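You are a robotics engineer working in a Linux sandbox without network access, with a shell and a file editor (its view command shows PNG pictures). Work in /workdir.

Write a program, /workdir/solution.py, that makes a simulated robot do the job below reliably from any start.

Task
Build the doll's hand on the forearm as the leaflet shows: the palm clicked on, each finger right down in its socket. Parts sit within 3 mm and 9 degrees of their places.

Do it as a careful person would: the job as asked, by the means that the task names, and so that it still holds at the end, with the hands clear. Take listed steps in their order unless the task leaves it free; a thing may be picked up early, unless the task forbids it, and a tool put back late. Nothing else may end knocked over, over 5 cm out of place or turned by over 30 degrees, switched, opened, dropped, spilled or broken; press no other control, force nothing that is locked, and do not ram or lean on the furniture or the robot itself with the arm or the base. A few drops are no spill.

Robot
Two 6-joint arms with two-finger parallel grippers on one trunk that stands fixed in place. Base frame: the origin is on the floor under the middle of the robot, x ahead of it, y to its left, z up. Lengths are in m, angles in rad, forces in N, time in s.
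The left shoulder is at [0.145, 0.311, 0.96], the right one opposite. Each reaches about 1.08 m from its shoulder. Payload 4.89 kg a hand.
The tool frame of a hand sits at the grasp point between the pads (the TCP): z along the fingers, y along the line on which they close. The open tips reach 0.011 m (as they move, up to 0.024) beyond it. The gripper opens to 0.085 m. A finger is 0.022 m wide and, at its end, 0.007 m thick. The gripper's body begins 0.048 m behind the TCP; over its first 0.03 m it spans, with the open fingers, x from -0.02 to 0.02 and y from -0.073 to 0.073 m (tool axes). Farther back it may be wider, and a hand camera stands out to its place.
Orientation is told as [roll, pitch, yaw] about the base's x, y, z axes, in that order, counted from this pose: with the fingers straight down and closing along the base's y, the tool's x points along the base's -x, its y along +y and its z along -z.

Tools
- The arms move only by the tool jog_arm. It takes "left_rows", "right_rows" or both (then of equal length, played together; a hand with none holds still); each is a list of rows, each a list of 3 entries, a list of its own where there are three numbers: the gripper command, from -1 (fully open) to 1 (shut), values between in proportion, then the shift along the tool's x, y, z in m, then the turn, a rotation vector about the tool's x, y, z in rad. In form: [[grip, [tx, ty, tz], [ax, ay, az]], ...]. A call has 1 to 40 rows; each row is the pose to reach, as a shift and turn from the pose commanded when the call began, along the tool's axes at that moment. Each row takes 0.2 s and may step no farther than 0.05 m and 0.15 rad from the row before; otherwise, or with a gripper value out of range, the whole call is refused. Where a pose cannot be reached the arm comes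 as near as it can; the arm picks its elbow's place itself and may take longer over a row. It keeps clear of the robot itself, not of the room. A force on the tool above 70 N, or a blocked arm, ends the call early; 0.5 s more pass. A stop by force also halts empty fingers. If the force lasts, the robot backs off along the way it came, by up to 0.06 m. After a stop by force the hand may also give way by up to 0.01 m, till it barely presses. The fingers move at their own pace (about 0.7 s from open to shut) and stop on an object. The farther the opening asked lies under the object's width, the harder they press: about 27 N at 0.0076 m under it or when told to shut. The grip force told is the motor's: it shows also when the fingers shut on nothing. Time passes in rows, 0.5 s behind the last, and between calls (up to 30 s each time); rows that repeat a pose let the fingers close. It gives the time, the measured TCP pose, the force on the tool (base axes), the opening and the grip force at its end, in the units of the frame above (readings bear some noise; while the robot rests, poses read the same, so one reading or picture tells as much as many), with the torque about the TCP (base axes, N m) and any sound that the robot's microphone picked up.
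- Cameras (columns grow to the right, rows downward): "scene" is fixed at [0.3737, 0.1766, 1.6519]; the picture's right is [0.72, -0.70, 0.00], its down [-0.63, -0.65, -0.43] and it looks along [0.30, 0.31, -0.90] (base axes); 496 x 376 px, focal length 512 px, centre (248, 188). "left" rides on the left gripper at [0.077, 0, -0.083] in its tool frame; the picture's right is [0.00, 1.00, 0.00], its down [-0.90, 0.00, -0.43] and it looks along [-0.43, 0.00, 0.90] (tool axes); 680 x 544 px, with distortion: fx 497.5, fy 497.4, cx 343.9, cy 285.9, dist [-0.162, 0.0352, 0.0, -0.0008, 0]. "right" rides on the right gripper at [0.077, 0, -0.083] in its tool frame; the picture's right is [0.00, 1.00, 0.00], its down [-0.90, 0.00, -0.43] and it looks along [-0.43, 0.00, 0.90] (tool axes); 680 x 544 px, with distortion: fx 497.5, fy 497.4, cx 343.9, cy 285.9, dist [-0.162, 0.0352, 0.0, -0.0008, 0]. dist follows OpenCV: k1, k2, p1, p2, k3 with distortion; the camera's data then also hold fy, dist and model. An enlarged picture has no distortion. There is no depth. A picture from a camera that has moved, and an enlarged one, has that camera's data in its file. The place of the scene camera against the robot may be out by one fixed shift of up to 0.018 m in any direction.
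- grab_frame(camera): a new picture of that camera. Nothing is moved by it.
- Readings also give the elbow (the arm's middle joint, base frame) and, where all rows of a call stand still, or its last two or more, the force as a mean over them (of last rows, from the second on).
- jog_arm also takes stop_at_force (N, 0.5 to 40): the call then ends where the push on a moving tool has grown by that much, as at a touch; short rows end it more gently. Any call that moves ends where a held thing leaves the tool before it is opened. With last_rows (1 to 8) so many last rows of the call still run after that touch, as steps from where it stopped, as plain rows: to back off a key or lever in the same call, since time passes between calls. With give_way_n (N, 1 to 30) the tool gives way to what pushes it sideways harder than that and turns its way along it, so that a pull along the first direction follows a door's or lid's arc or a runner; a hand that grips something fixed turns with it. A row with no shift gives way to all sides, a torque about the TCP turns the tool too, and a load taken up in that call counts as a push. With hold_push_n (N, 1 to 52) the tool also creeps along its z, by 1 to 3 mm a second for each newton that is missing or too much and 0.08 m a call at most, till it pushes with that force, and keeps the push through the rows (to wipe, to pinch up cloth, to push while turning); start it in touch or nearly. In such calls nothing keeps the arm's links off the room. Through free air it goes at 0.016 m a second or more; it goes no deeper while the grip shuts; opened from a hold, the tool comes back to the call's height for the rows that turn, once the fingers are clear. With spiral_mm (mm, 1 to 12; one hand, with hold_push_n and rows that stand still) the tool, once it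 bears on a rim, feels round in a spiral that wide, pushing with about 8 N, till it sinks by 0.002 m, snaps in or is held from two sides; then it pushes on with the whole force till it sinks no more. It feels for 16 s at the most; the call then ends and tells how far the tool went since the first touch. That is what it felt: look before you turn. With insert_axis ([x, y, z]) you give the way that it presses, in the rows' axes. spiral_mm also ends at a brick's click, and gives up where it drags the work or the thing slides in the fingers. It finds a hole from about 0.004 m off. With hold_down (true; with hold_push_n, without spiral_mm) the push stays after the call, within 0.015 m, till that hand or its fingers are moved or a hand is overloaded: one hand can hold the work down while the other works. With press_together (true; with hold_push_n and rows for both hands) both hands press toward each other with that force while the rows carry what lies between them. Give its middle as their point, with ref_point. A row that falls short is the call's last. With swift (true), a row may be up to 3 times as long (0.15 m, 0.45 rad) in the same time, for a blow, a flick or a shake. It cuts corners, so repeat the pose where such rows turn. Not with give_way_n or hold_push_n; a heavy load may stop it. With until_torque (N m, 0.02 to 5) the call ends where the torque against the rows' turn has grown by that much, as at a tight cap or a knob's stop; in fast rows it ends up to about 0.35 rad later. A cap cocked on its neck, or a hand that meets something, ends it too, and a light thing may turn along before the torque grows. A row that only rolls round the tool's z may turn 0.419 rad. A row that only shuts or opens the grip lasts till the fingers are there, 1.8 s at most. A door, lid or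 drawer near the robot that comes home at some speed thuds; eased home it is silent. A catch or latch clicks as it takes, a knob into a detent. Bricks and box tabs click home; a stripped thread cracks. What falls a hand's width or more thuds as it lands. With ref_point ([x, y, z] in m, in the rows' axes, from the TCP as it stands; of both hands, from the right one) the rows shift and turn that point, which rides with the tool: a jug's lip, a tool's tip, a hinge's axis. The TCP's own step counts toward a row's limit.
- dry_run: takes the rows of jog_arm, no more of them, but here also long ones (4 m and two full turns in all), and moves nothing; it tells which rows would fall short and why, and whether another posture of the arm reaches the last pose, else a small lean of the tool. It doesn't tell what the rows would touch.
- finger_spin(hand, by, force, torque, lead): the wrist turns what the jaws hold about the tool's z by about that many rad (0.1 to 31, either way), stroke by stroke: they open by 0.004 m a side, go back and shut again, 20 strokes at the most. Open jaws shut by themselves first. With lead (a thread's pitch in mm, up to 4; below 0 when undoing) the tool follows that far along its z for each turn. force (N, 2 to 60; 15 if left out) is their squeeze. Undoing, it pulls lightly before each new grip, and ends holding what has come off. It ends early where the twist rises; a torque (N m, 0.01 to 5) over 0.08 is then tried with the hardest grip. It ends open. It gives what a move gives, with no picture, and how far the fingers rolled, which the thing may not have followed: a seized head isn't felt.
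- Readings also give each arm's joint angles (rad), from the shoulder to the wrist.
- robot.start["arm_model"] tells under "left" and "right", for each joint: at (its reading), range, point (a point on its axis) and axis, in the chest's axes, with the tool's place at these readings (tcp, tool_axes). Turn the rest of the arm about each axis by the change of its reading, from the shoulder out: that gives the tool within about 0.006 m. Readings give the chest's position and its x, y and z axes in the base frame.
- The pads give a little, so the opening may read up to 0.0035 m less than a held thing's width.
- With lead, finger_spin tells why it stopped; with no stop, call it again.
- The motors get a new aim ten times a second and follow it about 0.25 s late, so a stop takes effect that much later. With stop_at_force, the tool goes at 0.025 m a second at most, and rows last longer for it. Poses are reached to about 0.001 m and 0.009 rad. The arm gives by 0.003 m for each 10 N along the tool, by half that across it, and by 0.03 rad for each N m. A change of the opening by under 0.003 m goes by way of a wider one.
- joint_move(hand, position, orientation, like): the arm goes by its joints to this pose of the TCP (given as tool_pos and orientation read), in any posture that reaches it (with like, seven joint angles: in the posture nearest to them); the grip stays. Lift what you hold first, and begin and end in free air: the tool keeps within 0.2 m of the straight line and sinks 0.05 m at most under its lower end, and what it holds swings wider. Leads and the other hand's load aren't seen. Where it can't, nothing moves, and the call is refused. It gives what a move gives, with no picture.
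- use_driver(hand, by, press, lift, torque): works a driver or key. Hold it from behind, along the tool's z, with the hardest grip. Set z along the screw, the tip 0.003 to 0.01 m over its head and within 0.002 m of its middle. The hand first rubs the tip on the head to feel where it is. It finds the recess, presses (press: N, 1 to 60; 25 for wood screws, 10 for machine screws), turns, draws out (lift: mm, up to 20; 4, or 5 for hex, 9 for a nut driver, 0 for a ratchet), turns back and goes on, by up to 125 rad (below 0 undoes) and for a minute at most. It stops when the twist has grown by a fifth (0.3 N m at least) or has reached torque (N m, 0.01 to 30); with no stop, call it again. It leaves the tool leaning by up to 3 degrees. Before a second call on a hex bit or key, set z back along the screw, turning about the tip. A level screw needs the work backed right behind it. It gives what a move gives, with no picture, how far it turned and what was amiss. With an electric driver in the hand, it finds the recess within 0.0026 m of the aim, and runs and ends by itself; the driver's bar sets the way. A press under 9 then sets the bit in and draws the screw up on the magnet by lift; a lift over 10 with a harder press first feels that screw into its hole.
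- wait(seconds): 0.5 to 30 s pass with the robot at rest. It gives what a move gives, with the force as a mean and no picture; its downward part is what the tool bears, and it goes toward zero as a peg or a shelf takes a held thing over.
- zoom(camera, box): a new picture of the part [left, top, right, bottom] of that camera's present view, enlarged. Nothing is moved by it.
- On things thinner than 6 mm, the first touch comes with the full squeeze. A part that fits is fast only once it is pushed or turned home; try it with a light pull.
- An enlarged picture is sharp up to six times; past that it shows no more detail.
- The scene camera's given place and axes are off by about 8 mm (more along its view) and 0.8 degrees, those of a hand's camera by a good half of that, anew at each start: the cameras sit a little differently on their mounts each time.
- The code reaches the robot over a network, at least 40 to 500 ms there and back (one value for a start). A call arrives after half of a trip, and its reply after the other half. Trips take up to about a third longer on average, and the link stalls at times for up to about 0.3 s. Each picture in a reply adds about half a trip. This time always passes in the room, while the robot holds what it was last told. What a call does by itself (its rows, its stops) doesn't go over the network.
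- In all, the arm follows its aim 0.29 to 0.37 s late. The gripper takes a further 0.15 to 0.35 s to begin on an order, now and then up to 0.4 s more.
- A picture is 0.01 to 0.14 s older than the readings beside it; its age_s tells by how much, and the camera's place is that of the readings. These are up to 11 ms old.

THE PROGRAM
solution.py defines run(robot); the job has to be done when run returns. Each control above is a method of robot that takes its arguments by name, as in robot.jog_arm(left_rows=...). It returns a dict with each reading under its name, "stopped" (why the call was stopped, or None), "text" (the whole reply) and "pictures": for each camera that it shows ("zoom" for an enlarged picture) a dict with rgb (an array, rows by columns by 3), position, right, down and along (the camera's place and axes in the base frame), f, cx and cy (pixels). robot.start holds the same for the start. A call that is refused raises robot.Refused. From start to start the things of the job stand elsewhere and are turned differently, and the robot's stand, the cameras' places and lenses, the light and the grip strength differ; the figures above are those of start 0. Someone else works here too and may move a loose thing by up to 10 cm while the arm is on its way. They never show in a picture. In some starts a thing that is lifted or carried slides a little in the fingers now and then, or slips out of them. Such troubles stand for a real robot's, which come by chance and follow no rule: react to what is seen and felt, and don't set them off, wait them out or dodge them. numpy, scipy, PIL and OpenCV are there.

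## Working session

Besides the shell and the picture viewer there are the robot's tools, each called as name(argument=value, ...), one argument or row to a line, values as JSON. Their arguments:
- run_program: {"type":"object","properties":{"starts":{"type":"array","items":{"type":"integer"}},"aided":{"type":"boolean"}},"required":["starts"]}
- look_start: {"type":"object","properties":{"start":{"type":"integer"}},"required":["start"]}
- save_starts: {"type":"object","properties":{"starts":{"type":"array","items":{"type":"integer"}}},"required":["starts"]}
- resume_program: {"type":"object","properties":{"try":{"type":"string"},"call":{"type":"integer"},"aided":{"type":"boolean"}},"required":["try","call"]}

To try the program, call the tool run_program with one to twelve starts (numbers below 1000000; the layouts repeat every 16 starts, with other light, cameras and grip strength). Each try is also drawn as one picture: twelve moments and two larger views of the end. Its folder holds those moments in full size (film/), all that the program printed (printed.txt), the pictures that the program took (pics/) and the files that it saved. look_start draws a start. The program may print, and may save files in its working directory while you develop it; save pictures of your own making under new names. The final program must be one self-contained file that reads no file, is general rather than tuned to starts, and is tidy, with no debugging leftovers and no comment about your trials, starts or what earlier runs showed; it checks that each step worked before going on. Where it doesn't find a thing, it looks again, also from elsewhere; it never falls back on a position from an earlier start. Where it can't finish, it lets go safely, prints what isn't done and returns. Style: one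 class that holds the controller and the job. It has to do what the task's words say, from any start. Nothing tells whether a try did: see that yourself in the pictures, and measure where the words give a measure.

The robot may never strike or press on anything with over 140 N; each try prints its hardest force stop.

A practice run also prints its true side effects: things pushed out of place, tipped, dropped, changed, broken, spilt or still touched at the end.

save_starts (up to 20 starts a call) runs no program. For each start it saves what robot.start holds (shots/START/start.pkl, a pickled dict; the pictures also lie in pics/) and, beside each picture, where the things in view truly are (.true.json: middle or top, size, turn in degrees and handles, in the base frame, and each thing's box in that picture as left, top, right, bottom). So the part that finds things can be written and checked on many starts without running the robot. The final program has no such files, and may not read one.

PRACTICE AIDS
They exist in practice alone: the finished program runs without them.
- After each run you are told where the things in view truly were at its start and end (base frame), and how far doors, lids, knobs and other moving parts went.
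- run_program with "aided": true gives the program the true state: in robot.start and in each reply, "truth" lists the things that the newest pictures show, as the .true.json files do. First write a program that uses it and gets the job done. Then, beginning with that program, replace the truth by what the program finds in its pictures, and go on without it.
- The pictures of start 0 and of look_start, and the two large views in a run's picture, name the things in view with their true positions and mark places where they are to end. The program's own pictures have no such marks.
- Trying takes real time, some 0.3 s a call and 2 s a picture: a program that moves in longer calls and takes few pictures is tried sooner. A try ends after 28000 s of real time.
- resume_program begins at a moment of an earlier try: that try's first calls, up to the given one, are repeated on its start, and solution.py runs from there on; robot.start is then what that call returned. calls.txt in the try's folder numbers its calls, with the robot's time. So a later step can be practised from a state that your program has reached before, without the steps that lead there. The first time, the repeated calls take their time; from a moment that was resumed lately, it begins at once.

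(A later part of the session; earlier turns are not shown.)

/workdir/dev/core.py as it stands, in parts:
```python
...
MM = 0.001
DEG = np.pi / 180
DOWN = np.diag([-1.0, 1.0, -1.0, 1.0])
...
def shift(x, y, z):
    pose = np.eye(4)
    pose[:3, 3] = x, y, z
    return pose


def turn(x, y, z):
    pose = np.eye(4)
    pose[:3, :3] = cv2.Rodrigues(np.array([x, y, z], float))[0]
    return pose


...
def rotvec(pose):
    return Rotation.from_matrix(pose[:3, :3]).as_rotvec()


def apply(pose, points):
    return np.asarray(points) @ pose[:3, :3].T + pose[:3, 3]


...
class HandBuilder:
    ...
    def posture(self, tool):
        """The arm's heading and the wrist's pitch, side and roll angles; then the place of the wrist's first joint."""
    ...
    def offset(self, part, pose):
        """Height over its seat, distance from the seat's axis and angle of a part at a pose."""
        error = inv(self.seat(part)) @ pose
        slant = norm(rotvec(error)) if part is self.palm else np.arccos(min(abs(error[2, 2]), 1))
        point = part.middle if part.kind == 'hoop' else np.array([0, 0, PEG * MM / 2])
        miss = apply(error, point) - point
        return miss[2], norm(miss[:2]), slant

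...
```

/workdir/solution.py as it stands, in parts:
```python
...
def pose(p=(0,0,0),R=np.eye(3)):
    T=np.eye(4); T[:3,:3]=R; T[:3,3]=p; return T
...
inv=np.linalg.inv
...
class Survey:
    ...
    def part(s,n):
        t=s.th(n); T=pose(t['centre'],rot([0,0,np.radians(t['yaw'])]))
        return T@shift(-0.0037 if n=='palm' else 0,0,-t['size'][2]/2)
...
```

```bash
cd /workdir; sed -n 620,990p dev/core.py
```

```text
    def calibrate(self):
        """Looks at the stand from several sides and solves for its pose and the seat of the camera on the hand."""
        pictures, rows = [], []
        top = apply(self.stand.pose, [0, 0, 0.085])
        for distance, lean, yaw in ((0.24, 0.1, 0), (0.2, 0.1, -1.2), (0.22, 0.75, -1.2), (0.2, 0.75, 1.2), (0.22, 0.1, 1.2)):
            self.fly(self.view(top, distance, lean, yaw))
            pictures.append(self.snap(top - [0, 0, 0.02], 2.4))
            for miss in [(0, 0, 0), (0.015, 0, 0), (-0.015, 0, 0), (0, 0.015, 0), (0, -0.015, 0)]:
                quality, pose = self.fit(pictures[-1:], self.stand.shape, shift(*miss) @ self.stand.pose, (15, 15, 15, 1, 1, 3),
                                         shift(*top), (16, 10, 7, 4, 2.5, 1.5, 0.8, 0.8))
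                if quality > GOOD_FIT:
                    break
            else:
                raise Setback('the stand has moved')
            rows.append(self.edges(pictures[-1], self.stand.shape, pose, 0.8 * MM))

        def poses(x):
            return self.mount @ shift(*x[:3]) @ turn(*x[3:6]), shift(*x[6:9]) @ upright @ turn(0, 0, x[9])

        def misses(x):
            mount, stand = poses(x)
            return np.concatenate([np.sqrt(r[:, 6]) * (r[:, 3:6] * apply(inv(p.frame @ mount) @ stand, r[:, :3])).sum(1)
                                   for p, r in zip(pictures, rows)]) / MM

        for _ in range(2):
            upright = shift(*self.stand.pose[:3, 3]) @ turn(0, 0, np.arctan2(self.stand.pose[1, 0], self.stand.pose[0, 0]))
            self.mount, self.stand.pose = poses(least_squares(misses, np.zeros(10), loss='soft_l1', f_scale=0.15, x_scale=MM).x)
            rows = [self.edges(picture, self.stand.shape, self.stand.pose, 0.8 * MM) for picture in pictures]
        if min(self.fit([p], self.stand.shape, self.stand.pose, [0.01] * 6, shift(*top), [0.8])[0] for p in pictures) < 0.35:
            raise Setback('the views of the stand do not agree')
        self.bench = self.stand.pose[2, 3]

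    def front_yaw(self):
        """The turn from the arm's heading at which the camera faces the stand's front."""
        return wrap(np.arctan2(self.stand.pose[1, 1], self.stand.pose[0, 1]) - self.posture(self.stand.pose @ DOWN)[0][0])

    def find_front(self):
        """Turns the stand's frame so that the side with the brass plate is its -y."""
        if abs(self.front_yaw()) > np.pi / 2:
            self.stand.pose = self.stand.pose @ turn(0, 0, np.pi)
        for _ in range(2):
            self.fly(self.view(apply(self.stand.pose, [0, 0, 0.06]), 0.28, 0.85, np.clip(self.front_yaw(), -2.4, 2.4)))
            picture = self.snap(apply(self.stand.pose, [0, 0, 0.045]), 2.5)
            if not self.track_stand([picture]):
                raise Setback('the stand has moved')
            face = MM * np.array([[(x, -35, z) for x in range(-40, 41)] for z in range(7, 17)])
            pixels = self.pixels(picture, apply(self.stand.pose, face)).astype(np.float32)
            light = cv2.remap(picture.light, pixels, None, cv2.INTER_LINEAR)
            if light[:, 23:58].std() > 0.05 + 2 * min(light[:, :15].std(), light[:, -15:].std()):
                return
            self.stand.pose = self.stand.pose @ turn(0, 0, np.pi)
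        raise Setback('the FRONT plate is not to be seen')

    def follow_stand(self):
        """Finds the stand again after it was moved."""
        before = self.stand.pose
        for place in self.places(before[:3, 3], 0.12, 0.13):
            self.fly(self.view(place + [0.04, 0, 0.05], 0.36))
            picture = self.snap(place + [0, 0, 0.05], 1.4)
            for spot in self.spots(picture, self.stand, self.bench + self.stand.middle[2]):
                for angle in (0, 25, -25, 50, -50):
                    self.stand.pose = shift(*(spot - before[:3, 3])[:2], 0) @ before @ turn(0, 0, angle * DEG)
                    if self.track_stand([picture], 10):
                        return
            self.stand.pose = before
        raise Setback('the stand is nowhere to be seen')

    def take_stock(self, pictures, without=None):
        """Brings the places of the loose things up to date with what the pictures show."""
        for item in (self.board, self.rack, *self.parts):
            if item.done or item is without:
                continue
            views = pictures
            if item is self.rack and self.board.pose is not None:
                views = [self.hide(picture, [apply(self.board.pose, self.board.skin)]) for picture in pictures]
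            if item.pose is not None and np.mean([self.shows(p, apply(item.pose, item.skin)) for p in pictures]) > 0.6:
                slack = (5, 5, 0.1, 0.1, 0.1, 3) if item.colour == 'board' else (5, 5, len(views) ** 2, 2, 2, 5)
                quality, pose = self.refit(item, views, slack)
                item.pose = pose if quality > 0.8 * GOOD_FIT else None
            if item.pose is None:
                item.pose = self.detect(item, views)
            if item.pose is not None:
                self.last_seen[item.name] = apply(item.pose, item.middle)

    def inspect(self, part, point):
        """Takes a close look at a place from two sides and tells whether the part is there."""
        away = (point - self.stand.pose[:3, 3])[:2]
        yaw = wrap(np.arctan2(*-away[::-1]) - self.posture(shift(*point) @ DOWN)[0][0])
        pictures = self.look_twice(point, 0.28, 2.5, np.sign(yaw) * 1.3 if 0.03 < norm(away) < 0.12 and abs(yaw) > 2 else 0)
        self.take_stock(pictures, without=part)
        part.pose = self.detect(part, pictures, near=point)
        return part.pose is not None

    def locate(self, part):
        """Finds a part: where it was last seen, else on a sweep of the bench, else on one from another side."""
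        if part.pose is not None and self.inspect(part, apply(part.pose, part.middle)):
            return
        first = self.last_seen.get(part.name, apply(self.stand.pose, [-0.12 if part.kind == 'finger' else 0.14, 0.04, 0]))
        for yaw, place in product((0, -1.3, 1.3), self.places(first, 0.17, 0.4)):
            self.fly(self.view(place, 0.38, 0.35, yaw))
            self.take_stock([self.snap(place, 1.4)])
            if part.pose is not None and self.inspect(part, apply(part.pose, part.middle)):
                return
        raise LookupError(f'the {part.name} is nowhere to be seen')

    # Planning

    def cost(self, tool, grip, obstacles, way):
        """The cost of a tool pose that is also left along a way, by the arm's effort and the room around the gripper."""
        effort = self.effort(tool) + 0.2 * self.effort(shift(0, 0, max(0, self.bench + 0.26 - tool[2, 3])) @ tool)
        if effort == np.inf:
            return effort
        corners = np.array([corner for box in grip.boxes for corner in product(*box.T)])
        room = 4 * (min(apply(tool, corners * [1, side, 1])[:, 2].min() for side in (1, -1)) - self.bench)
        back = tool @ shift(0, 0, -0.04)
        for pose in (tool, shift(*way / 2) @ tool, shift(*way) @ tool, back, shift(0, 0, 0.04) @ back):
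            if room < MM:
                return np.inf
            points = apply(inv(pose), obstacles)
            points[:, 1] = np.abs(points[:, 1])
            outside = np.maximum(grip.boxes[:, :1] - points, (points - grip.boxes[:, 1:]) * [1, 1, 4])
            room = outside.max(2).min(initial=room)
        return effort + 8 * ramp(room, 6 * MM, 0) ** 2 if room >= MM else np.inf

    def way_out(self, pose):
        return 0.04 * (pose[:3, 2] if pose[2, 2] > 0.3 else np.array([0, 0, 1]))

    def plan(self, part, goals):
        """The cheapest grasp that both takes the part and puts it at one of the goals: (grip, start, goal) or None."""
        obstacles = np.vstack(self.clouds(part))
        starts = [part.pose @ spin for spin in part.turns]
        if part.kind == 'hoop' and part.pose[2, 2] < 0.5:
            starts += [start @ shift(*2 * part.middle) @ DOWN for start in starts]
        near_start, near_goal = (obstacles[norm((obstacles - pose[:3, 3])[:, :2], axis=1) < 0.2] for pose in (part.pose, goals[0]))
        best = np.inf, None
        for grip in sorted(part.grips, key=lambda grip: grip.cost):
            if grip.cost > best[0]:
                break
            takes = [self.cost(start @ grip.pose, grip, near_start, self.way_out(start))
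                     + sum(6 * ramp(norm(start @ grip.pose - failed), 0.8, 0) for failed in self.failed_grasps)
                     for start in starts]
            if grip.cost + min(takes) >= best[0]:
                continue
            puts = [self.cost(goal @ grip.pose, grip, near_goal, self.way_out(goal))
                    + 1.5 * (1 - (goal @ grip.pose)[:2, 0] @ self.stand.pose[:2, 0]) * (part is not self.cuff)
                    for goal in goals]
            if grip.cost + min(takes) + min(puts) < best[0]:
                best = grip.cost + min(takes) + min(puts), (grip, starts[np.argmin(takes)], goals[np.argmin(puts)])
        return best[1]

    def resting_places(self, part):
        """Upright poses on a free spot, for a part that must be set down and taken anew."""
        height = apply(part.pose, part.skin)[:, 2].min()
        spots = [np.r_[apply(part.pose, part.middle)[:2], height]]
        if self.board.pose is not None:
            spots += [apply(self.board.pose, [0, y * MM, 8 * MM]) for y in (-50, -15, 20)]
        obstacles = np.vstack(self.clouds(part))
        free = [spot for spot in spots if norm((obstacles[obstacles[:, 2] > spot[2] + 3 * MM] - spot)[:, :2], axis=1).min() > 0.04]
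        return [shift(*spot) @ spin for spot in free for spin in spins(12)]

    # Handling a part

    def offset(self, part, pose):
        """Height over its seat, distance from the seat's axis and angle of a part at a pose."""
        error = inv(self.seat(part)) @ pose
        slant = norm(rotvec(error)) if part is self.palm else np.arccos(min(abs(error[2, 2]), 1))
        point = part.middle if part.kind == 'hoop' else np.array([0, 0, PEG * MM / 2])
        miss = apply(error, point) - point
        return miss[2], norm(miss[:2]), slant

    def sits(self, part):
        height, aside, slant = self.offset(part, part.pose)
        return height < 2 * MM and aside < 2.5 * MM and slant < 11 * DEG

    def grasp(self, part, grip, start):
        """Checks the part's place from close by, goes down on it gently and shuts the gripper."""
        self.failed_grasps.append(start @ grip.pose)
        self.set_opening(grip.opening, 1)
        self.fly(start @ grip.pose @ shift(0, 0, -0.04))
        quality, pose = self.refit(part, [self.snap(apply(part.pose, part.middle), 3)], (1.5, 1.5, 0.3, 1, 1, 2))
        if quality < 0.3 or norm(apply(pose, part.middle) - apply(part.pose, part.middle)) > 4 * MM:
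            raise Setback(f'the {part.name} is not where it was')
        start, part.pose = pose @ inv(part.pose) @ start, pose
        tool = start @ grip.pose
        self.settle(tool @ shift(0, 0, -0.03))
        self.move(tool, 0.005, rest=1, stop_at_force=5)
        if norm((self.tool - tool)[:3, 3]) > 2.5 * MM:
            self.move(self.aim @ shift(0, 0, -0.04), 0.02)
            raise Setback(f'something is in the way of the {part.name}')
        self.settle(tool)
        self.set_opening(0, 4)
        if not -4 < self.opening - grip.width < 2.5:
            self.let_go(grip)
            raise Setback(f'the gripper missed the {part.name}')
        miss = (inv(self.tool) @ tool)[:3, 3] * [1, 0, 1]
        self.held = SimpleNamespace(part=part, grip=grip, pose=shift(*miss) @ inv(grip.pose), taken=start)

    def let_go(self, grip):
        self.held = None
        self.set_opening(grip.opening)
        self.move(self.aim @ shift(0, 0, -0.05), 0.02)

    def lift(self):
        way = self.way_out(self.held.taken)
        self.move(shift(*0.5 * way) @ self.aim, 0.004)

    def track_held(self, picture):
        """Refits the held part, which may have slid between the pads."""
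        part, pose = self.held.part, self.tool @ self.held.pose
        axes = self.tool @ shift(0, 0, 0.017)
        quality, pose = max((self.fit([picture], part.shape, pose, (0.4, 0.3, 4, 0.5, 2, 0.5), axes, (3, 2, 1.2, 0.8, 0.8),
                                      axes @ shift(0, 0, slid * MM) @ inv(axes) @ pose) for slid in (0, 4, 8)),
                            key=lambda found: found[0])
        if quality > 0.3:
            self.held.pose = inv(self.tool) @ pose

    def holding_at(self, goal, height):
        """The tool pose that has the held part at a height over a goal."""
        return goal @ shift(0, 0, height) @ inv(self.held.pose)

    def look_over_stand(self, goal):
        """From above, checks where the stand is and how the part lies in the hand."""
        for _ in range(3):
            (heading, _, _, roll), _ = self.posture(self.stand.pose @ self.holding_at(goal, 0))
            top = apply(self.stand.pose, [0, 0, 0.1])
            self.fly(self.view(top + apply(turn(0, 0, heading + roll), [0.05, 0, 0]), 0.2, 0.42, roll))
            picture = self.snap((top + apply(self.tool @ self.held.pose, self.held.part.middle)) / 2, 1.7)
            self.track_held(picture)
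            if self.track_stand([picture]):
                return
            self.follow_stand()
        raise Setback('the stand is not to be seen past the held part')

    def push_home(self, goal):
        """Presses the held part toward its seat, feeling round where it catches. Tells whether it got there."""
        part = self.held.part
        target = self.stand.pose @ goal
        self.sounds = ''
        self.move(self.holding_at(target, -2.5 * MM), 0.003, stop_at_force=part.push)
        for feel in ({'spiral_mm': 3}, {}, None):
            height = (inv(target) @ self.tool @ self.held.pose)[2, 3]
            if 'snap' in self.sounds if part is self.palm else height < (1.2 * MM if part.kind == 'finger' else 10 * MM):
                return True
            if feel is not None and (height > 5 * MM) == bool(feel):
                self.jog([self.aim] * 5, hold_push_n=1.5 * part.push, insert_axis=(-self.held.pose[:3, 2]).tolist(), **feel)
        return height < 2.5 * MM

    def insert(self, goal):
        """Brings the held part over its seat, looks at both once more and puts it in."""
        part = self.held.part
        self.look_over_stand(goal)
        self.fly(self.holding_at(self.stand.pose @ goal, part.entry + 0.045))
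        for _ in range(3):
            self.move(self.holding_at(self.stand.pose @ goal, part.entry + 8 * MM), 0.015, rest=2)
            picture = self.snap(apply(self.tool @ self.held.pose, part.middle / 2), 2.2)
            self.track_held(picture)
            if not self.track_stand([picture], 1.5):
                self.look_over_stand(goal)
                self.fly(self.holding_at(self.stand.pose @ goal, part.entry + 0.045))
            self.settle(self.holding_at(self.stand.pose @ goal, part.entry + 3 * MM))
            if self.push_home(goal):
                return
        self.move(self.holding_at(self.stand.pose @ goal, part.entry + 0.03), 0.015)
        raise Setback(f'the {part.name} does not go in')

    def set_down(self, goal):
        part = self.held.part
        self.fly(self.holding_at(goal, 0.03))
        self.track_held(self.snap(apply(self.tool @ self.held.pose, part.middle), 2.2))
        self.settle(self.holding_at(goal, 0.02))
        self.move(self.holding_at(goal, -2 * MM), 0.003, stop_at_force=4)
        part.pose = self.tool @ self.held.pose
        self.let_go(self.held.grip)

    def check(self, latest):
        """Looks at the hand from its flat side and marks which parts sit where they belong."""
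        yaw = self.front_yaw()
        centre = apply(self.stand.pose, [0.008, 0, 0.125 if self.palm.done else 0.09])
        self.fly(self.view(centre, 0.26, 0.85, yaw if abs(yaw) < 1.8 else wrap(yaw + np.pi)))
        picture = self.snap(centre, 2.2)
        if not self.track_stand([self.hide(picture, [apply(self.seat(latest), latest.skin)])]):
            self.follow_stand()
            latest.pose = self.seat(latest)
            return
        for part in self.parts:
            if part is latest or part.done and part not in (self.cuff, self.palm):
                seat = self.seat(part)
                pictures = self.behind_parts([picture], part, self.palm, self.cuff)
                quality, part.pose = max((self.fit(pictures, part.shape, seat, (0.7, 0.7, 5, 4, 4, 2), seat @ shift(0, 0, 6 * MM),
                                                   start=seat @ shift(0, 0, height * MM)) for height in (0, 6, 12)),
                                         key=lambda found: found[0])
                part.done = quality > 0.3 and self.sits(part)

    def build(self, part):
        """One try at a part, from wherever it is."""
        self.locate(part)
        height, aside, slant = self.offset(part, part.pose)
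        if part is not self.palm and self.sits(part):
            part.done = True
            return
        plan = self.plan(part, [self.seat(part) @ spin for spin in part.turns])
        rests = [] if plan or part.kind == 'finger' else self.resting_places(part)
        if rests:
            plan = self.plan(part, rests)
        if not plan:
            raise Setback(f'there is no room to take the {part.name}')
        grip, start, goal = plan
        self.grasp(part, grip, start)
        if not rests and height < part.entry - 2 * MM and aside < 3 * MM and slant < 11 * DEG:
            self.push_home(inv(self.stand.pose) @ shift(*(self.seat(part) - start)[:3, 3]) @ start)
        else:
            self.lift()
            if rests:
                return self.set_down(goal)
            self.insert(inv(self.stand.pose) @ goal)
        self.let_go(grip)
        self.check(part)

    def recover(self):
        """After a setback: puts back what is held and makes sure of the stand."""
        if self.held:
            self.set_down(self.held.taken)
        self.follow_stand()

    def get_bearings(self):
        self.find_stand()
        self.calibrate()
        self.find_front()

    def attempt(self, step, *arguments):
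        try:
            step(*arguments)
            return True
        except (Setback, self.robot.Refused) as trouble:
            print(f'Setback: {trouble}')
            return False

    def build_hand(self):
        self.park_right_arm()
        if not any(self.attempt(self.get_bearings) for _ in range(4)):
            raise LookupError('the stand could not be made out')
        tries = {part.name: 0 for part in self.parts}
        while part := next((part for part in self.parts if not part.done), None):
            tries[part.name] += 1
            if tries[part.name] > 7:
                raise LookupError(f'the {part.name} could not be put in place')
            if not self.attempt(self.build, part):
                any(self.attempt(self.recover) for _ in range(2))
            elif part.done:
                self.failed_grasps = []

    def run(self):
        try:
            self.build_hand()
            print('The hand is built.')
        except LookupError as trouble:
            print(f'Stopped: {trouble}. Not done:', ', '.join(part.name for part in self.parts if not part.done))
        if self.held:
            self.attempt(self.let_go, self.held.grip)
        self.attempt(self.move, shift(0, 0, 0.03) @ self.aloft(self.aim))


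def run(robot):
    HandBuilder(robot).run()
```

```bash
cd /workdir; cat dev/ed.py dev/k.py dev/k1.py dev/sheet.py; ls shots; ls runs/012_start22 | head -30; du -sh runs v shots
```

```text
import sys
class Ed:
    def __init__(s,f='/workdir/dev/core.py'): s.f=f; s.s=open(f).read()
    def __call__(s,a,b):
        assert s.s.count(a)==1,(s.s.count(a),a)
        s.s=s.s.replace(a,b)
    def between(s,a,b,new):
        assert s.s.count(a)==1,(s.s.count(a),a)
        i=s.s.index(a); j=s.s.index(b,i+1); s.s=s.s[:i]+new+s.s[j:]
    def save(s): open(s.f,'w').write(s.s)
import sys,time,json; sys.path.insert(0,'/workdir/dev')
from core import *
from sheet import load,rgb,sheet,pickle
np.set_printoptions(suppress=True,precision=2,linewidth=170)
CAL=pickle.load(open('/workdir/v/cal.pkl','rb'))
class Fake:
    class Refused(Exception): pass
    def __init__(s,k=0): s.start=pickle.load(open(f'/workdir/shots/{k}/start.pkl','rb'))
def builder(n):
    B=HandBuilder(Fake()); B.tint,B.mount,B.stand.pose=CAL[n]; B.bench=B.stand.pose[2,3]; return B,load(n)
def pic(B,e):
    d=dict(e['pic']); d['rgb']=rgb(e); p=B.develop(d); p.rgb=d['rgb']; op=e['op']*1e3
    return B.hide(p,[apply(e['tool']@side,list(product(*box.T))) for box in gripper_boxes(op,op)[:3] for side in spins(2)])
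def tr(T,item): return next((t for k,t in T.items() if item.name.split()[0] in k),None)
def err(T,item,pose):
    t=tr(T,item)
    if pose is None: return 'None'
    c=apply(pose,[0.0037*(item.name=='palm'),0,t['size'][2]/2])
    return '%s tilt %.0f/%d yaw %.0f/%d'%((c-t['centre'])*1e3,np.arccos(np.clip(pose[2,2],-1,1))/DEG,t['tilt'],np.arctan2(pose[1,0],pose[0,0])/DEG,t['yaw'])
def draw(B,p,items,gain=1.3):
    im=np.clip(p.rgb*gain,0,255).astype(np.uint8).copy(); im[p.hidden>0,2]=160
    for shape,pose in items:
        if pose is None: continue
        for c,P,px,n in B.outline(p,shape,pose):
            for q in px: cv2.circle(im,(int(q[0]*16),int(q[1]*16)),18,(0,255,0) if c not in('green','teal') else (255,0,255),-1,cv2.LINE_AA,4)
    return im
from k import *
for k in range(16):
    t0=time.time(); F=Fake(k); B=HandBuilder(F); sc=B.develop(F.start['pictures']['scene']); B.balance(sc)
    T={t['name']:t for t in json.load(open(f'/workdir/shots/{k}/pics/000_scene.true.json'))['things']}
    h=B.spots(sc,B.stand,B.bench+0.052,3); c=np.array(T['forearm stand']['centre'])
    print(k,np.array(B.tint),[((x-c)[:2]*1e3).round().tolist() for x in h],'%.1f'%(time.time()-t0))
out=[]
for n in ['011','012_start16','012_start22','012_start23','012_start27','012_start37']:
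    B,L=builder(n); p=pic(B,L[3]); t0=time.time(); B.take_stock([p]); print(n,'%.1fs'%(time.time()-t0))
    for it in (B.board,B.rack,*B.parts): print('  ',it.name,err(L[3]['T'],it,it.pose),'%.2f'%B.refit(it,[p],[.01]*6)[0] if it.pose is not None else '')
    out.append(draw(B,p,[(it.shape,it.pose) for it in (B.board,B.rack,*B.parts)]))
sheet(out,['']*6,cols=3,w=640,flip=True)
B,L=builder('012_start22'); p=pic(B,L[3]); out=out[:4]+[(np.dstack([B.colour_map(p,c)]*3)*255).astype(np.uint8) for c in('board','plain')]
sheet(out,['']*6,cols=3,w=560,flip=True)
import sys,pickle,numpy as np,cv2,glob
def sheet(ims,tags,out='/workdir/v/a.png',cols=3,w=600,flip=False):
    h=int(w*0.8); T=[]
    for im,t in zip(ims,tags):
        if flip: im=im[::-1,::-1]
        s=min(w/im.shape[1],h/im.shape[0])
        a=cv2.resize(np.ascontiguousarray(im),None,fx=s,fy=s,interpolation=cv2.INTER_AREA if s<1 else cv2.INTER_CUBIC)
        b=np.zeros((h,w,3),np.uint8); b[:a.shape[0],:a.shape[1]]=a[:h,:w]
        cv2.putText(b,str(t),(5,16),0,0.5,(255,255,0),1); T.append(b)
    while len(T)%cols: T.append(np.zeros((h,w,3),np.uint8))
    cv2.imwrite(out,np.vstack([np.hstack(T[i:i+cols]) for i in range(0,len(T),cols)])[...,::-1])
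def load(n):
    L=pickle.load(open(glob.glob(f'/workdir/runs/{n}*/log.pkl')[0],'rb'))
    return L
def rgb(e):
    p=e['pic']
    return p['rgb'] if 'rgb' in p else cv2.imdecode(p['png'],1)
if __name__=='__main__':
    import re
    S=[(n,i,e) for n in sys.argv[1].split(',') for i,e in enumerate(load(n)) if re.search(sys.argv[2],e['tag'])]
    cols=int(sys.argv[3]) if len(sys.argv)>3 else 3; w=int(sys.argv[4]) if len(sys.argv)>4 else 600
    sheet([rgb(e) for _,_,e in S],[f"{n}:{i} {e['tag']}" for n,i,e in S],'/workdir/v/a.png',cols,w,True)
0
1
10
11
12
13
14
15
2
3
4
5
6
7
8
9
calls.txt
dbg.txt
film.png
log.pkl
printed.txt
solution.py
328M	runs
7.4M	v
61M	shots
```

```bash
cd /workdir; cat dev/survey.py | head -120; cat runs/012_start22/calls.txt | head -20; ls -la runs/012_start22; cat shots/0/pics/000_scene.true.json | head -c 2500
```

```text
import numpy as np, pickle, cv2, sys
from scipy.spatial.transform import Rotation as Rot
MM=1e-3
def rot(v): return Rot.from_rotvec(v).as_matrix()
def pose(p=(0,0,0),R=np.eye(3)):
    T=np.eye(4); T[:3,:3]=R; T[:3,3]=p; return T
def shift(x,y,z): return pose((x,y,z))
def turn(x,y,z): return pose(R=rot([x,y,z]))
inv=np.linalg.inv
DOWN=pose(R=np.diag([-1.,1,-1]))
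ca,sa=0.9025,0.4307
CAM=pose([0.077,0,-0.083],np.array([[0,1,0],[-ca,0,-sa],[-sa,0,ca]]).T)
def yaw_of(T):
    R=T[:3,:3]@DOWN[:3,:3]
    return np.arctan2(R[1,0]-R[0,1],R[0,0]+R[1,1])
FING=dict(pink=(42,-18.35,42.2,-21.5),red=(40,27.45,25.3,42),green=(50,-6.2,45.6,-10.5),yellow=(55,6.14,48,0),purple=(48,18.5,45.2,11.8))
class Survey:
    def __init__(s,robot):
        s.robot=robot; s.T={}; s.log=[]; s.grip=-1; s.take(robot.start); s.aim=s.tool.copy()
    def take(s,r):
        for t in r.get('truth') or []: s.T[t['name']]=dict(t,at=r.get('t'))
        if 'left_tool_pos' in r:
            s.r=r; s.tool=pose(r['left_tool_pos'],Rot.from_euler('xyz',r['left_orientation']).as_matrix())@DOWN
        return r
    def th(s,n):
        return next(t for k,t in s.T.items() if n in k)
    def jog(s,path,**kw):
        rows=[]
        for T in path:
            D=inv(s.aim)@T; rows.append([s.grip,D[:3,3].tolist(),Rot.from_matrix(D[:3,:3]).as_rotvec().tolist()])
        r=s.take(s.robot.jog_arm(left_rows=rows,**kw))
        E=inv(path[-1])@s.tool; w=Rot.from_matrix(E[:3,:3]).as_rotvec()
        print('  jog t=%.1f'%r['t'],len(rows),'err',np.round(E[:3,3]*1e3,1),np.round(w*1e3),'F',r['left_force'],'op',r['left_opening'],r['stopped'] or '',r.get('heard',''))
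        if r['stopped'] or np.linalg.norm(E[:3,3])>0.004: s.aim=s.tool.copy(); print('    TEXT',r['text'][:300].replace('\n',' | ')) if np.linalg.norm(E[:3,3])>0.02 else 0
        elif kw: s.aim=path[-1]
        else: s.aim=path[-1]@pose(0.3*E[:3,3],rot(0.3*w))
        return r
    def move(s,T,step=0.045,hold=2,**kw):
        A=s.aim; a,b=yaw_of(A),yaw_of(T)
        la,lb=[Rot.from_matrix((X@DOWN@turn(0,0,-y))[:3,:3]).as_rotvec() for X,y in((A,a),(T,b))]
        ang=abs(b-a)+np.linalg.norm(lb-la)
        n=int(1.3*max(np.linalg.norm(T[:3,3]-A[:3,3])/step,ang/0.125))+1
        u=np.arange(1,n+1)/n; u=0.55*u+0.45*(0.5-0.5*np.cos(np.pi*u))
        path=[pose(A[:3,3]+k*(T[:3,3]-A[:3,3]),rot(la+k*(lb-la)))@turn(0,0,a+k*(b-a))@DOWN for k in u]+[T]*hold
        while path:
            k=len(path) if len(path)<=24 else 20
            r=s.jog(path[:k],**kw); path=path[k:]
            if r['stopped']: break
        return r
    def opening(s,w,n=3):
        s.grip=float(np.clip(1-2*w/0.085,-1,1)); return s.jog([s.aim]*n)
    def view(s,P,yaw,lean,dist,roll=0):
        T=turn(0,0,yaw)@turn(roll,0,0)@turn(0,np.arcsin(sa)-lean,0)@DOWN
        return shift(*P)@T@inv(CAM@shift(0,0,dist))@CAM@inv(CAM) if 0 else shift(*(np.array(P)-(T@CAM@shift(0,0,dist))[:3,3]))@T
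    def rec(s,tag,pic,r):
        pic=dict(pic); pic['png']=cv2.imencode('.png',pic.pop('rgb'))[1]
        s.log.append(dict(tag=tag,pic=pic,tool=s.tool.copy(),T={k:dict(v) for k,v in s.T.items()},seen=[t['name'] for t in r.get('truth') or []],op=s.r['left_opening'],t=s.r['t']))
    def zoom(s,P,k,tag):
        q=inv(s.tool@CAM)@np.r_[P,1]; x,y=q[:2]/q[2]; r2=x*x+y*y; g=1-0.162*r2+0.035*r2*r2
        w,h=340/k,272/k; u=np.clip(344+497.5*x*g,w,680-w); v=np.clip(286+497.5*y*g,h,544-h)
        r=s.take(s.robot.zoom(camera='left',box=[int(u-w),int(v-h),int(u+w),int(v+h)]))
        s.rec(tag,r['pictures']['zoom'],r)
    def inhand(s,n,tag):
        t=s.th(n); print('   HELD',n,tag,np.round((inv(s.tool)@np.r_[t['centre'],1])[:3]*1e3,1),'tilt',t['tilt'],'yaw',t['yaw'],'z',t['foot_top_z'],'op',s.r['left_opening'])
    def part(s,n):
        t=s.th(n); T=pose(t['centre'],rot([0,0,np.radians(t['yaw'])]))
        return T@shift(-0.0037 if n=='palm' else 0,0,-t['size'][2]/2)
    def above(s,T,z=0.95):
        A=s.aim.copy()
        if A[2,3]<z-0.01: A[2,3]=z; s.move(A,hold=0)
        B=T.copy(); B[2,3]=max(z,B[2,3]); s.move(B,hold=0)
    def job(s,n,yaw,height,width,seat,free,reach,force,yaw2=None):
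        print('=====',n)
        s.opening(width,1)
        P=s.part(n)
        if n in('cuff','palm','ring','pink'): s.move(s.view(P[:3,3],0,0.2,0.32)); s.zoom(P[:3,3]+[0,0,height-0.02],2.5,n+' look')
        for i in range(4):
            P=s.part(n); y=yaw(P); G=shift(*P[:3,3])@turn(0,0,y)@shift(0,0,height)@DOWN
            if n in('cuff','ring'): G[2,3]=max(G[2,3],s.th(n)['foot_top_z'][0]+height,0.738+height if s.th(n)['tilt']>5 else 0)
            s.above(G); s.move(G@shift(0,0,-0.04)); s.zoom(P[:3,3]+[0,0,max(height-0.02,0.005)],3,n+' pre')
            d=np.linalg.norm(s.part(n)[:3,3]-P[:3,3])
            if d<0.002: break
            print('   MOVED',n,np.round((s.part(n)-P)[:3,3]*1e3))
        s.move(G,step=0.02,stop_at_force=8); s.opening(0,4)
        mid=lambda: (s.tool@[0,0,0.03,1])[:3]
        s.zoom(mid(),3,n+' held'); s.inhand(n,'held')
        s.jog([s.aim@shift(0,0,-0.003*i) for i in range(1,8)]); s.move(s.aim@shift(0,0,-0.04)); s.zoom(mid(),3,n+' lifted'); s.inhand(n,'lifted')
        S=s.part('stand'); H=inv(s.tool)@s.part(n)
        if n!='palm': H=shift(*H[:3,3])@DOWN@turn(0,0,0 if yaw2 is None else yaw2)
        V=s.view((S@[0,0,0.12,1])[:3],yaw_of(S@seat@inv(H)),0.3,0.25); s.above(V,0.985); s.move(V); s.zoom((S@[0,0,0.135,1])[:3],2.5,n+' stand'); s.inhand(n,'stand')
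        S2=s.part('stand')
        if np.linalg.norm(S2-S)>0.03 or np.linalg.norm((S2-S)[:3,3])>0.002: print('   MOVED stand',np.round((S2-S)[:3,3]*1e3))
        if s.r['left_opening']<0.004: print('   LOST',n); return
        G=S2@seat@inv(H); s.move(S2@seat@shift(0,0,0.07)@inv(H),hold=0); s.move(S2@seat@shift(0,0,reach)@inv(H)); s.zoom(mid()+s.tool[:3,2]*0.01,3,n+' hover'); s.inhand(n,'hover')
        if s.r['left_opening']<0.004: print('   LOST',n); return
        r=s.move(S2@seat@shift(0,0,-0.003)@inv(H),step=0.003,hold=0,stop_at_force=force)
        print('   DEPTH',n,np.round((inv(S2@seat)@s.tool@H)[:3,3]*1e3,1))
        
        s.opening(free); s.move(s.aim@shift(0,0,-0.07),step=0.02); s.zoom((S2@[0,0,0.135,1])[:3],2.5,n+' free')
        print('   NOW',n,np.round((inv(S2@seat)@s.part(n))[:3,3]*1e3,1))
    def run(s):
        for c,p in s.robot.start['pictures'].items(): s.rec('start '+c,p,s.robot.start)
        S=s.part('stand'); top=S[:3,3]+[0,0,0.1]
        s.move(s.view(S[:3,3],0,0.15,0.40)); s.zoom(S[:3,3],1,'over')
        for yaw,lean,dist,roll in[(0,0,0.22,0),(-1.2,0.1,0.17,0),(-1.2,0.75,0.2,0),(0,0.8,0.24,0),(1.2,0.75,0.17,0),(1.2,0,0.2,0)]:
            s.move(s.view(top,yaw,lean,dist),hold=3); s.zoom(top-[0,0,0.02],3,'cal')
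        s.opening(0); s.zoom((s.tool@[0,0,0.01,1])[:3],4,'pads')
        wrap=lambda a:(a+np.pi)%(2*np.pi)-np.pi
        sy=lambda: np.radians(s.th('stand')['yaw'])
        def away(n):
            best=None
            for y in np.radians(np.arange(-90,91,15)):
                e=np.array([-np.sin(y),np.cos(y)]); c=np.array(s.th(n)['centre'][:2])
                d=min(np.linalg.norm(c+k*e-s.th(o)['centre'][:2])-r for o,r in(('palm',.025),('ring',.007),('stand',.055)) if o!=n for k in(-.04,-.02,.02,.04))
                d=min(d,0.035)-0.003*abs(y)
                if best is None or d>best[0]: best=(d,y)
            return best[1]
        s.job('cuff',lambda P:away('cuff'),0.024,0.055,shift(0,0,0.074)@turn(0,0,-sy()),0.055,0.04,5)
        def palm_yaw(P):
            y=np.arctan2(P[1,0],P[0,0])
1 2.7 s jog_arm
2 2.9 s zoom
3 5.1 s jog_arm
4 5.4 s zoom
5 10.6 s jog_arm
6 10.8 s zoom
7 13.8 s jog_arm
8 14.1 s zoom
9 19.1 s jog_arm
10 19.3 s zoom
11 24.3 s jog_arm
12 24.6 s zoom
13 27.8 s jog_arm
14 28.0 s zoom
15 30.6 s jog_arm
16 30.8 s zoom
17 32.9 s jog_arm
18 37.5 s jog_arm
19 37.7 s zoom
20 39.3 s jog_arm
total 26032
drwxr-xr-x  2 agent agent     4096 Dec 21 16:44 .
drwxr-xr-x 19 agent agent     4096 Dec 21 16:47 ..
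-rw-r--r--  1 agent agent     3650 Jan  1  1970 calls.txt
-rw-r--r--  1 agent agent    16158 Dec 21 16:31 dbg.txt
-rw-r--r--  1 agent agent  1350533 Jan  1  1970 film.png
-rw-r--r--  1 agent agent 25262114 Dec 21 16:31 log.pkl
-rw-r--r--  1 agent agent        0 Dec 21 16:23 printed.txt
-rw-r--r--  1 agent agent     8497 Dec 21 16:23 solution.py
{"time_s": 0.0, "things": [{"name": "forearm stand", "centre": [0.681, 0.385, 0.783], "size": [0.09, 0.07, 0.107], "yaw": -113.0, "tilt": 0, "foot_top_z": [0.73, 0.837], "box": [265, 194, 317, 250]}, {"name": "lace cuff", "centre": [0.563, 0.218, 0.74], "size": [0.039, 0.039, 0.01], "yaw": -9.0, "tilt": 18, "foot_top_z": [0.727, 0.753], "box": [301, 316, 325, 340]}, {"name": "purple-tipped finger", "centre": [0.638, 0.519, 0.761], "size": [0.008, 0.008, 0.048], "yaw": -98.0, "tilt": 0, "foot_top_z": [0.737, 0.785], "box": [224, 180, 229, 191]}, {"name": "pink-tipped finger", "centre": [0.632, 0.471, 0.758], "size": [0.008, 0.008, 0.042], "yaw": -98.0, "tilt": 0, "foot_top_z": [0.737, 0.779], "box": [239, 200, 243, 209]}, {"name": "red-tipped thumb", "centre": [0.68, 0.489, 0.757], "size": [0.01, 0.01, 0.04], "yaw": -98.0, "tilt": 0, "foot_top_z": [0.737, 0.777], "box": [249, 179, 255, 188]}, {"name": "yellow-tipped finger", "centre": [0.728, 0.506, 0.764], "size": [0.008, 0.008, 0.055], "yaw": -98.0, "tilt": 0, "foot_top_z": [0.737, 0.792], "box": [261, 154, 265, 167]}, {"name": "green-tipped finger", "centre": [0.721, 0.458, 0.762], "size": [0.008, 0.008, 0.05], "yaw": -98.0, "tilt": 0, "foot_top_z": [0.737, 0.787], "box": [275, 173, 280, 184]}, {"name": "gold ring", "centre": [0.79, 0.181, 0.734], "size": [0.014, 0.014, 0.008], "yaw": 141.0, "tilt": 0, "foot_top_z": [0.73, 0.738], "box": [403, 253, 411, 261]}, {"name": "doll palm",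 "centre": [0.6, 0.283, 0.762], "size": [0.055, 0.018, 0.048], "yaw": -69.0, "tilt": 0, "foot_top_z": [0.738, 0.786], "box": [287, 274, 315, 292]}, {"name": "finger rack", "centre": [0.68, 0.489, 0.74], "size": [0.08, 0.13, 0.02], "yaw": -98.0, "tilt": 0, "foot_top_z": [0.73, 0.75], "box": [214, 155, 290, 223]}, {"name": "small parts board", "centre": [0.643, 0.252, 0.74], "size": [0.084, 0.16, 0.02], "yaw": -99.0, "tilt": 0, "foot_top_z": [0.73, 0.75], "box": [280, 243, 375, 328]}]}
```

```bash
cd /workdir; ls pics | head; cat > dev/tail.py <<'EOF'


# ---------------------------------------------------------------- development only
import sys, time, pickle, traceback, builtins
np.set_printoptions(suppress=True, precision=1, linewidth=200)
OUT = None
HOOKS = {}


def dbg(*a):
    print(*a, file=OUT, flush=True)


class Spy:
    def __init__(s, robot):
        s.robot, s.start, s.Refused, s.n, s.T, s.t, s.log, s.B = robot, robot.start, robot.Refused, 0, {}, 0, [], None
        s.note(robot.start)

    def note(s, r):
        s.t = r.get('t', s.t)
        for t in r.get('truth') or []:
            s.T[t['name']] = dict(t, at=s.t)

    def __getattr__(s, name):
        def call(**kw):
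            try:
                r = getattr(s.robot, name)(**kw)
            except s.Refused as e:
                dbg('      REFUSED', name, e)
                raise
            s.n += 1
            s.note(r)
            B = s.B
            chain = '/'.join(f.name for f in traceback.extract_stack()[:-1] if hasattr(HandBuilder, f.name) and f.name not in ('run', 'build_hand', 'attempt', 'snap', 'jog'))
            if r.get('pictures') and name in ('zoom', 'grab_frame'):
                p = dict(next(iter(r['pictures'].values())))
                p['jpg'] = cv2.imencode('.jpg', p.pop('rgb')[..., ::-1], [cv2.IMWRITE_JPEG_QUALITY, 93, cv2.IMWRITE_JPEG_SAMPLING_FACTOR, cv2.IMWRITE_JPEG_SAMPLING_FACTOR_444])[1]
                s.log.append(dict(n=s.n, tag=chain, pic=p, tool=B.tool.copy(), op=B.opening / 1e3, T={k: dict(v) for k, v in s.T.items()}, t=s.t, before=B.state(), part=B.now))
                dbg(f'    #{s.n} t={s.t:.0f} PIC[{len(s.log) - 1}] {chain}')
            elif name == 'jog_arm' and 'left_rows' in kw:
                row = kw['left_rows'][-1]
                goal = B.aim @ shift(*row[1]) @ turn(*row[2])
                tool = shift(*r['left_tool_pos'])
                tool[:3, :3] = Rotation.from_euler('xyz', r['left_orientation']).as_matrix() @ DOWN[:3, :3]
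                e = inv(goal) @ tool
                opt = {k: v for k, v in kw.items() if k not in ('left_rows', 'insert_axis')}
                dbg(f'    #{s.n} t={s.t:.0f} {chain.split("/", 1)[-1]} x{len(kw["left_rows"])} at', tool[:3, 3] * 1e3, 'rpy', np.degrees(r['left_orientation']).round(), 'err', e[:3, 3] * 1e3, (rotvec(e) * 1e3).round(),
                    'F', r['left_force'], 'op', r['left_opening'], opt or '', r['stopped'] or '', r.get('heard') or '')
                if 'hold_push_n' in kw or norm(e[:3, 3]) > 0.01 and not opt:
                    dbg('       TEXT', r['text'].split('left_tool_pos')[0][:400].replace('\n', ' | '), r['left_joint angles'])
            else:
                dbg(f'    #{s.n} t={s.t:.0f} {name}', r.get('stopped') or '')
            return r
        return call


class Dev(HandBuilder):
    now = ''

    def items(s):
        return (s.stand, s.board, s.rack, *s.parts)

    def state(s):
        return dict(mount=s.mount.copy(), tint=s.tint, bench=s.bench, items={i.name: (None if i.pose is None else i.pose.copy(), i.done) for i in s.items()},
                    held=s.held and (s.held.part.name, s.held.pose.copy()))

    def truth(s, item):
        key = {'red finger': 'thumb', 'board': 'parts board', 'rack': 'finger rack'}.get(item.name, item.name.split()[0])
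        return next((t for k, t in s.robot.T.items() if key in k), None)

    def err(s, item, pose):
        t = s.truth(item)
        if pose is None:
            return 'None'
        c = apply(pose, [0.0037 * (item.name == 'palm'), 0, (t['size'][2] / 2 if t else 0)])
        mine = 'tilt %.0f yaw %.0f' % (np.arccos(np.clip(pose[2, 2], -1, 1)) / DEG, np.arctan2(pose[1, 0], pose[0, 0]) / DEG)
        return f"{(c - t['centre']) * 1e3} {mine} (true {t['tilt']} {t['yaw']:.0f} age {s.robot.t - t['at']:.0f})" if t else f'{c * 1e3} {mine}'

    def build(s, part):
        s.now = part.name
        dbg('=====', part.name)
        super().build(part)

    def attempt(s, step, *a):
        try:
            step(*a)
            return True
        except (Setback, s.robot.Refused) as e:
            dbg('  SETBACK', e)
            print(f'#{s.robot.n} setback: {e}')
            return False

    def fit(s, *a, **k):
        s.q, pose = super().fit(*a, **k)
        s.qs = getattr(s, 'qs', [])[-8:] + [round(s.q, 2)]
        return s.q, pose


def after(name, say):
    def method(s, *a, **k):
        t0 = time.process_time()
        r = getattr(HandBuilder, name)(s, *a, **k)
        try:
            dbg(f'  {name} [{time.process_time() - t0:.1f}s]', say(s, r, *a, **k))
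        except Exception as e:
            dbg('  ', name, 'say failed', repr(e))
        if s.robot.log:
            s.robot.log[-1]['after'] = s.state()
        if name in HOOKS:
            HOOKS[name](s, r, *a)
        return r
    if hasattr(HandBuilder, name):
        setattr(Dev, name, method)


after('find_stand', lambda s, r: (s.err(s.stand, s.stand.pose), s.tint))
after('calibrate', lambda s, r: f'{s.err(s.stand, s.stand.pose)} mount {s.mount[:3, 3] * 1e3} {rotvec(s.mount) * 1e3} q {s.qs[-5:]}')
after('find_front', lambda s, r: s.err(s.stand, s.stand.pose))
after('follow_stand', lambda s, r: s.err(s.stand, s.stand.pose))
after('track_stand', lambda s, r, *a: f'{r} q {s.q:.2f} {s.err(s.stand, s.stand.pose)}')
after('track_held', lambda s, r, *a: f'q {s.qs[-3:]} in hand {s.held.pose[:3, 3] * 1e3} moved {(s.held.pose @ s.held.grip.pose)[:3, 3] * 1e3} {rotvec(s.held.pose @ s.held.grip.pose) / DEG} vs truth {s.err(s.held.part, s.tool @ s.held.pose)}')
after('take_stock', lambda s, r, *a, **k: '\n' + '\n'.join(f'        {i.name}: {s.err(i, i.pose)}' for i in s.items()[1:] if not i.done and i.pose is not None))
after('inspect', lambda s, r, part, *a: f'{part.name} {s.err(part, part.pose)}')
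after('plan', lambda s, r, part, goals: r and f'cost {r[0].cost:.1f} opening {r[0].opening} in part {r[0].pose[:3, 3] * 1e3} z {r[0].pose[:3, 2].round(2).tolist()} take {s.posture(r[1] @ r[0].pose)[0] / DEG} put {s.posture(r[2] @ r[0].pose)[0] / DEG}')
after('grasp', lambda s, r, part, *a: f'op {s.opening:.1f} {s.err(part, s.tool @ s.held.pose)}')
after('push_home', lambda s, r, goal: f'{r} at {(inv(s.stand.pose @ goal) @ s.tool @ s.held.pose)[:3, 3] * 1e3} {s.sounds}')
after('check', lambda s, r, *a: '\n' + '\n'.join(f'        {p.name}: done {p.done} offset {np.array(s.offset(p, p.pose)) / [MM, MM, DEG]} {s.err(p, p.pose)}' for p in s.parts if p.pose is not None and (p.done or p is a[0])) + f' q {s.qs}')


def run(robot):
    global OUT
    OUT = open('dbg.txt', 'w')
    spy = Spy(robot)
    B = spy.B = Dev(spy)
    try:
        B.run()
    except Exception:
        dbg(traceback.format_exc())
        print(traceback.format_exc()[-900:])
    print(f'calls {spy.n} pictures {len(spy.log)} t {spy.t:.0f} cpu {time.process_time():.0f}')
    pickle.dump(spy.log, open('log.pkl', 'wb'))
EOF
cat > dev/mk.sh <<'EOF'
#!/bin/bash
# mk.sh [extra files]: solution.py = core + tail + extras
cd /workdir/dev; cat core.py tail.py "$@" > ../solution.py; python3 -m py_compile ../solution.py; rm -rf ../__pycache__
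EOF
chmod +x dev/mk.sh; dev/mk.sh; cd dev; python3 k1.py 2>&1 | tail -70
```

```text
12 [0.08 0.01] [[9.0, -6.0], [257.0, -71.0], [-386.0, 349.0]] 0.2
13 [0.04 0.01] [[449.0, 154.0], [-6.0, -16.0], [252.0, -73.0]] 0.2
14 [ 0.06 -0.01] [[432.0, 169.0], [-18.0, -14.0], [127.0, 696.0]] 0.2
15 [0.07 0.01] [[394.0, -170.0], [-21.0, 18.0], [111.0, -150.0]] 0.2
011 3.8s
   board [-2.93  0.41  0.25] tilt 0/0 yaw -99/-99 0.76
   rack [-0.77 -1.55  0.23] tilt 0/0 yaw 81/-99 0.69
   cuff [-0.3  -1.17 -2.23] tilt 1/0 yaw -3/-99 0.86
   palm [ 4.18 -5.43 -9.32] tilt 94/0 yaw 50/3 0.58
   pink finger [  0.88   2.99 -14.43] tilt 1/0 yaw -3/-99 0.94
   red finger [  3.25   3.34 -14.24] tilt 1/0 yaw 1/-99 0.91
   green finger [  4.81   2.2  -14.18] tilt 1/0 yaw 12/-99 0.95
   yellow finger None 
   purple finger [  1.78   5.44 -14.28] tilt 1/0 yaw 4/-99 0.93
   ring [-2.08  1.11  0.69] tilt 71/0 yaw 171/66 0.87
012_start16 4.0s
   board [-0.28  1.69  0.61] tilt 0/0 yaw -98/-99 0.74
   rack None 
   cuff [2.85 2.36 7.37] tilt 18/18 yaw -123/-9 0.79
   palm None 
   pink finger [ -1.     3.77 -14.42] tilt 1/0 yaw 6/-98 0.95
   red finger [  1.24   4.77 -14.47] tilt 1/0 yaw 3/-98 0.88
   green finger [  3.5    4.6  -14.26] tilt 1/0 yaw -2/-98 0.94
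   yellow finger [  3.16   6.37 -13.8 ] tilt 1/0 yaw 9/-98 0.79
   purple finger [ -0.42   5.55 -14.36] tilt 0/0 yaw 8/-98 0.93
   ring [-50.52 340.96   8.91] tilt 79/0 yaw 16/141 0.52
012_start22 7.7s
   board None 
   rack [ -51.51 -229.17    0.25] tilt 0/0 yaw 81/-107 0.54
   cuff [-0.37  2.06  5.43] tilt 24/24 yaw -156/114 0.86
   palm None 
   pink finger [  1.92   3.55 -14.57] tilt 1/0 yaw 4/-107 0.94
   red finger [  4.34   4.58 -14.58] tilt 0/0 yaw 1/-107 0.94
   green finger [  5.39   2.7  -14.26] tilt 1/0 yaw 0/-107 0.94
   yellow finger [  6.83   4.62 -14.01] tilt 1/0 yaw -4/-107 0.77
   purple finger [  3.     5.35 -14.59] tilt 1/0 yaw 13/-107 0.95
   ring [-1.98  4.67  8.57] tilt 64/0 yaw 46/120 0.91
012_start23 3.8s
   board [-0.64 -0.49  0.34] tilt 0/0 yaw 81/-99 0.41
   rack [-0.21 -1.04  0.36] tilt 0/0 yaw 83/-97 0.81
   cuff None 
   palm [-48.65 380.96 -17.44] tilt 91/0 yaw 66/-99 0.64
   pink finger [  2.18   4.36 -14.47] tilt 1/0 yaw 2/-97 0.94
   red finger [  5.19   5.88 -14.59] tilt 0/0 yaw 1/-97 0.93
   green finger [  7.04   4.37 -14.66] tilt 1/0 yaw -8/-97 0.93
   yellow finger None 
   purple finger [  3.41   6.24 -14.51] tilt 1/0 yaw 5/-97 0.96
   ring [0.48 0.25 4.68] tilt 53/41 yaw -98/14 0.92
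012_start27 4.0s
   board [-0.99  1.37  0.42] tilt 0/0 yaw -133/-133 0.72
   rack [-0.23  0.36  0.47] tilt 0/0 yaw 34/-146 0.72
   cuff [1.   2.88 7.37] tilt 18/16 yaw -130/-175 0.86
   palm [-6.08 -6.59 -8.26] tilt 113/0 yaw -109/49 0.47
   pink finger [  5.15   3.25 -14.33] tilt 1/0 yaw -9/-146 0.88
   red finger [  7.21   2.34 -14.02] tilt 2/0 yaw 6/-146 0.90
   green finger [  6.99  -0.19 -14.43] tilt 1/0 yaw 4/-146 0.94
   yellow finger [  9.05   0.57 -14.02] tilt 0/0 yaw 5/-146 0.80
   purple finger [  6.86   4.4  -14.54] tilt 1/0 yaw 7/-146 0.92
   ring [133.66 -49.27   8.7 ] tilt 72/0 yaw 2/-22 0.61
012_start37 3.7s
   board [-2.05  1.28  0.34] tilt 0/0 yaw -87/-86 0.79
   rack None 
   cuff [-0.26  0.37 -1.62] tilt 1/0 yaw -15/162 0.89
   palm None 
   pink finger [  0.97   4.57 -14.51] tilt 1/0 yaw -5/-99 0.91
   red finger [  3.29   5.17 -14.56] tilt 1/0 yaw 3/-99 0.90
   green finger [  5.1    4.27 -14.65] tilt 1/0 yaw 12/-99 0.94
   yellow finger [  5.66   6.54 -14.05] tilt 0/0 yaw -1/-99 0.85
   purple finger [  1.73   7.03 -14.55] tilt 1/0 yaw -2/-99 0.95
   ring [-20.07  88.15   8.66] tilt 75/0 yaw 44/-165 0.64
```

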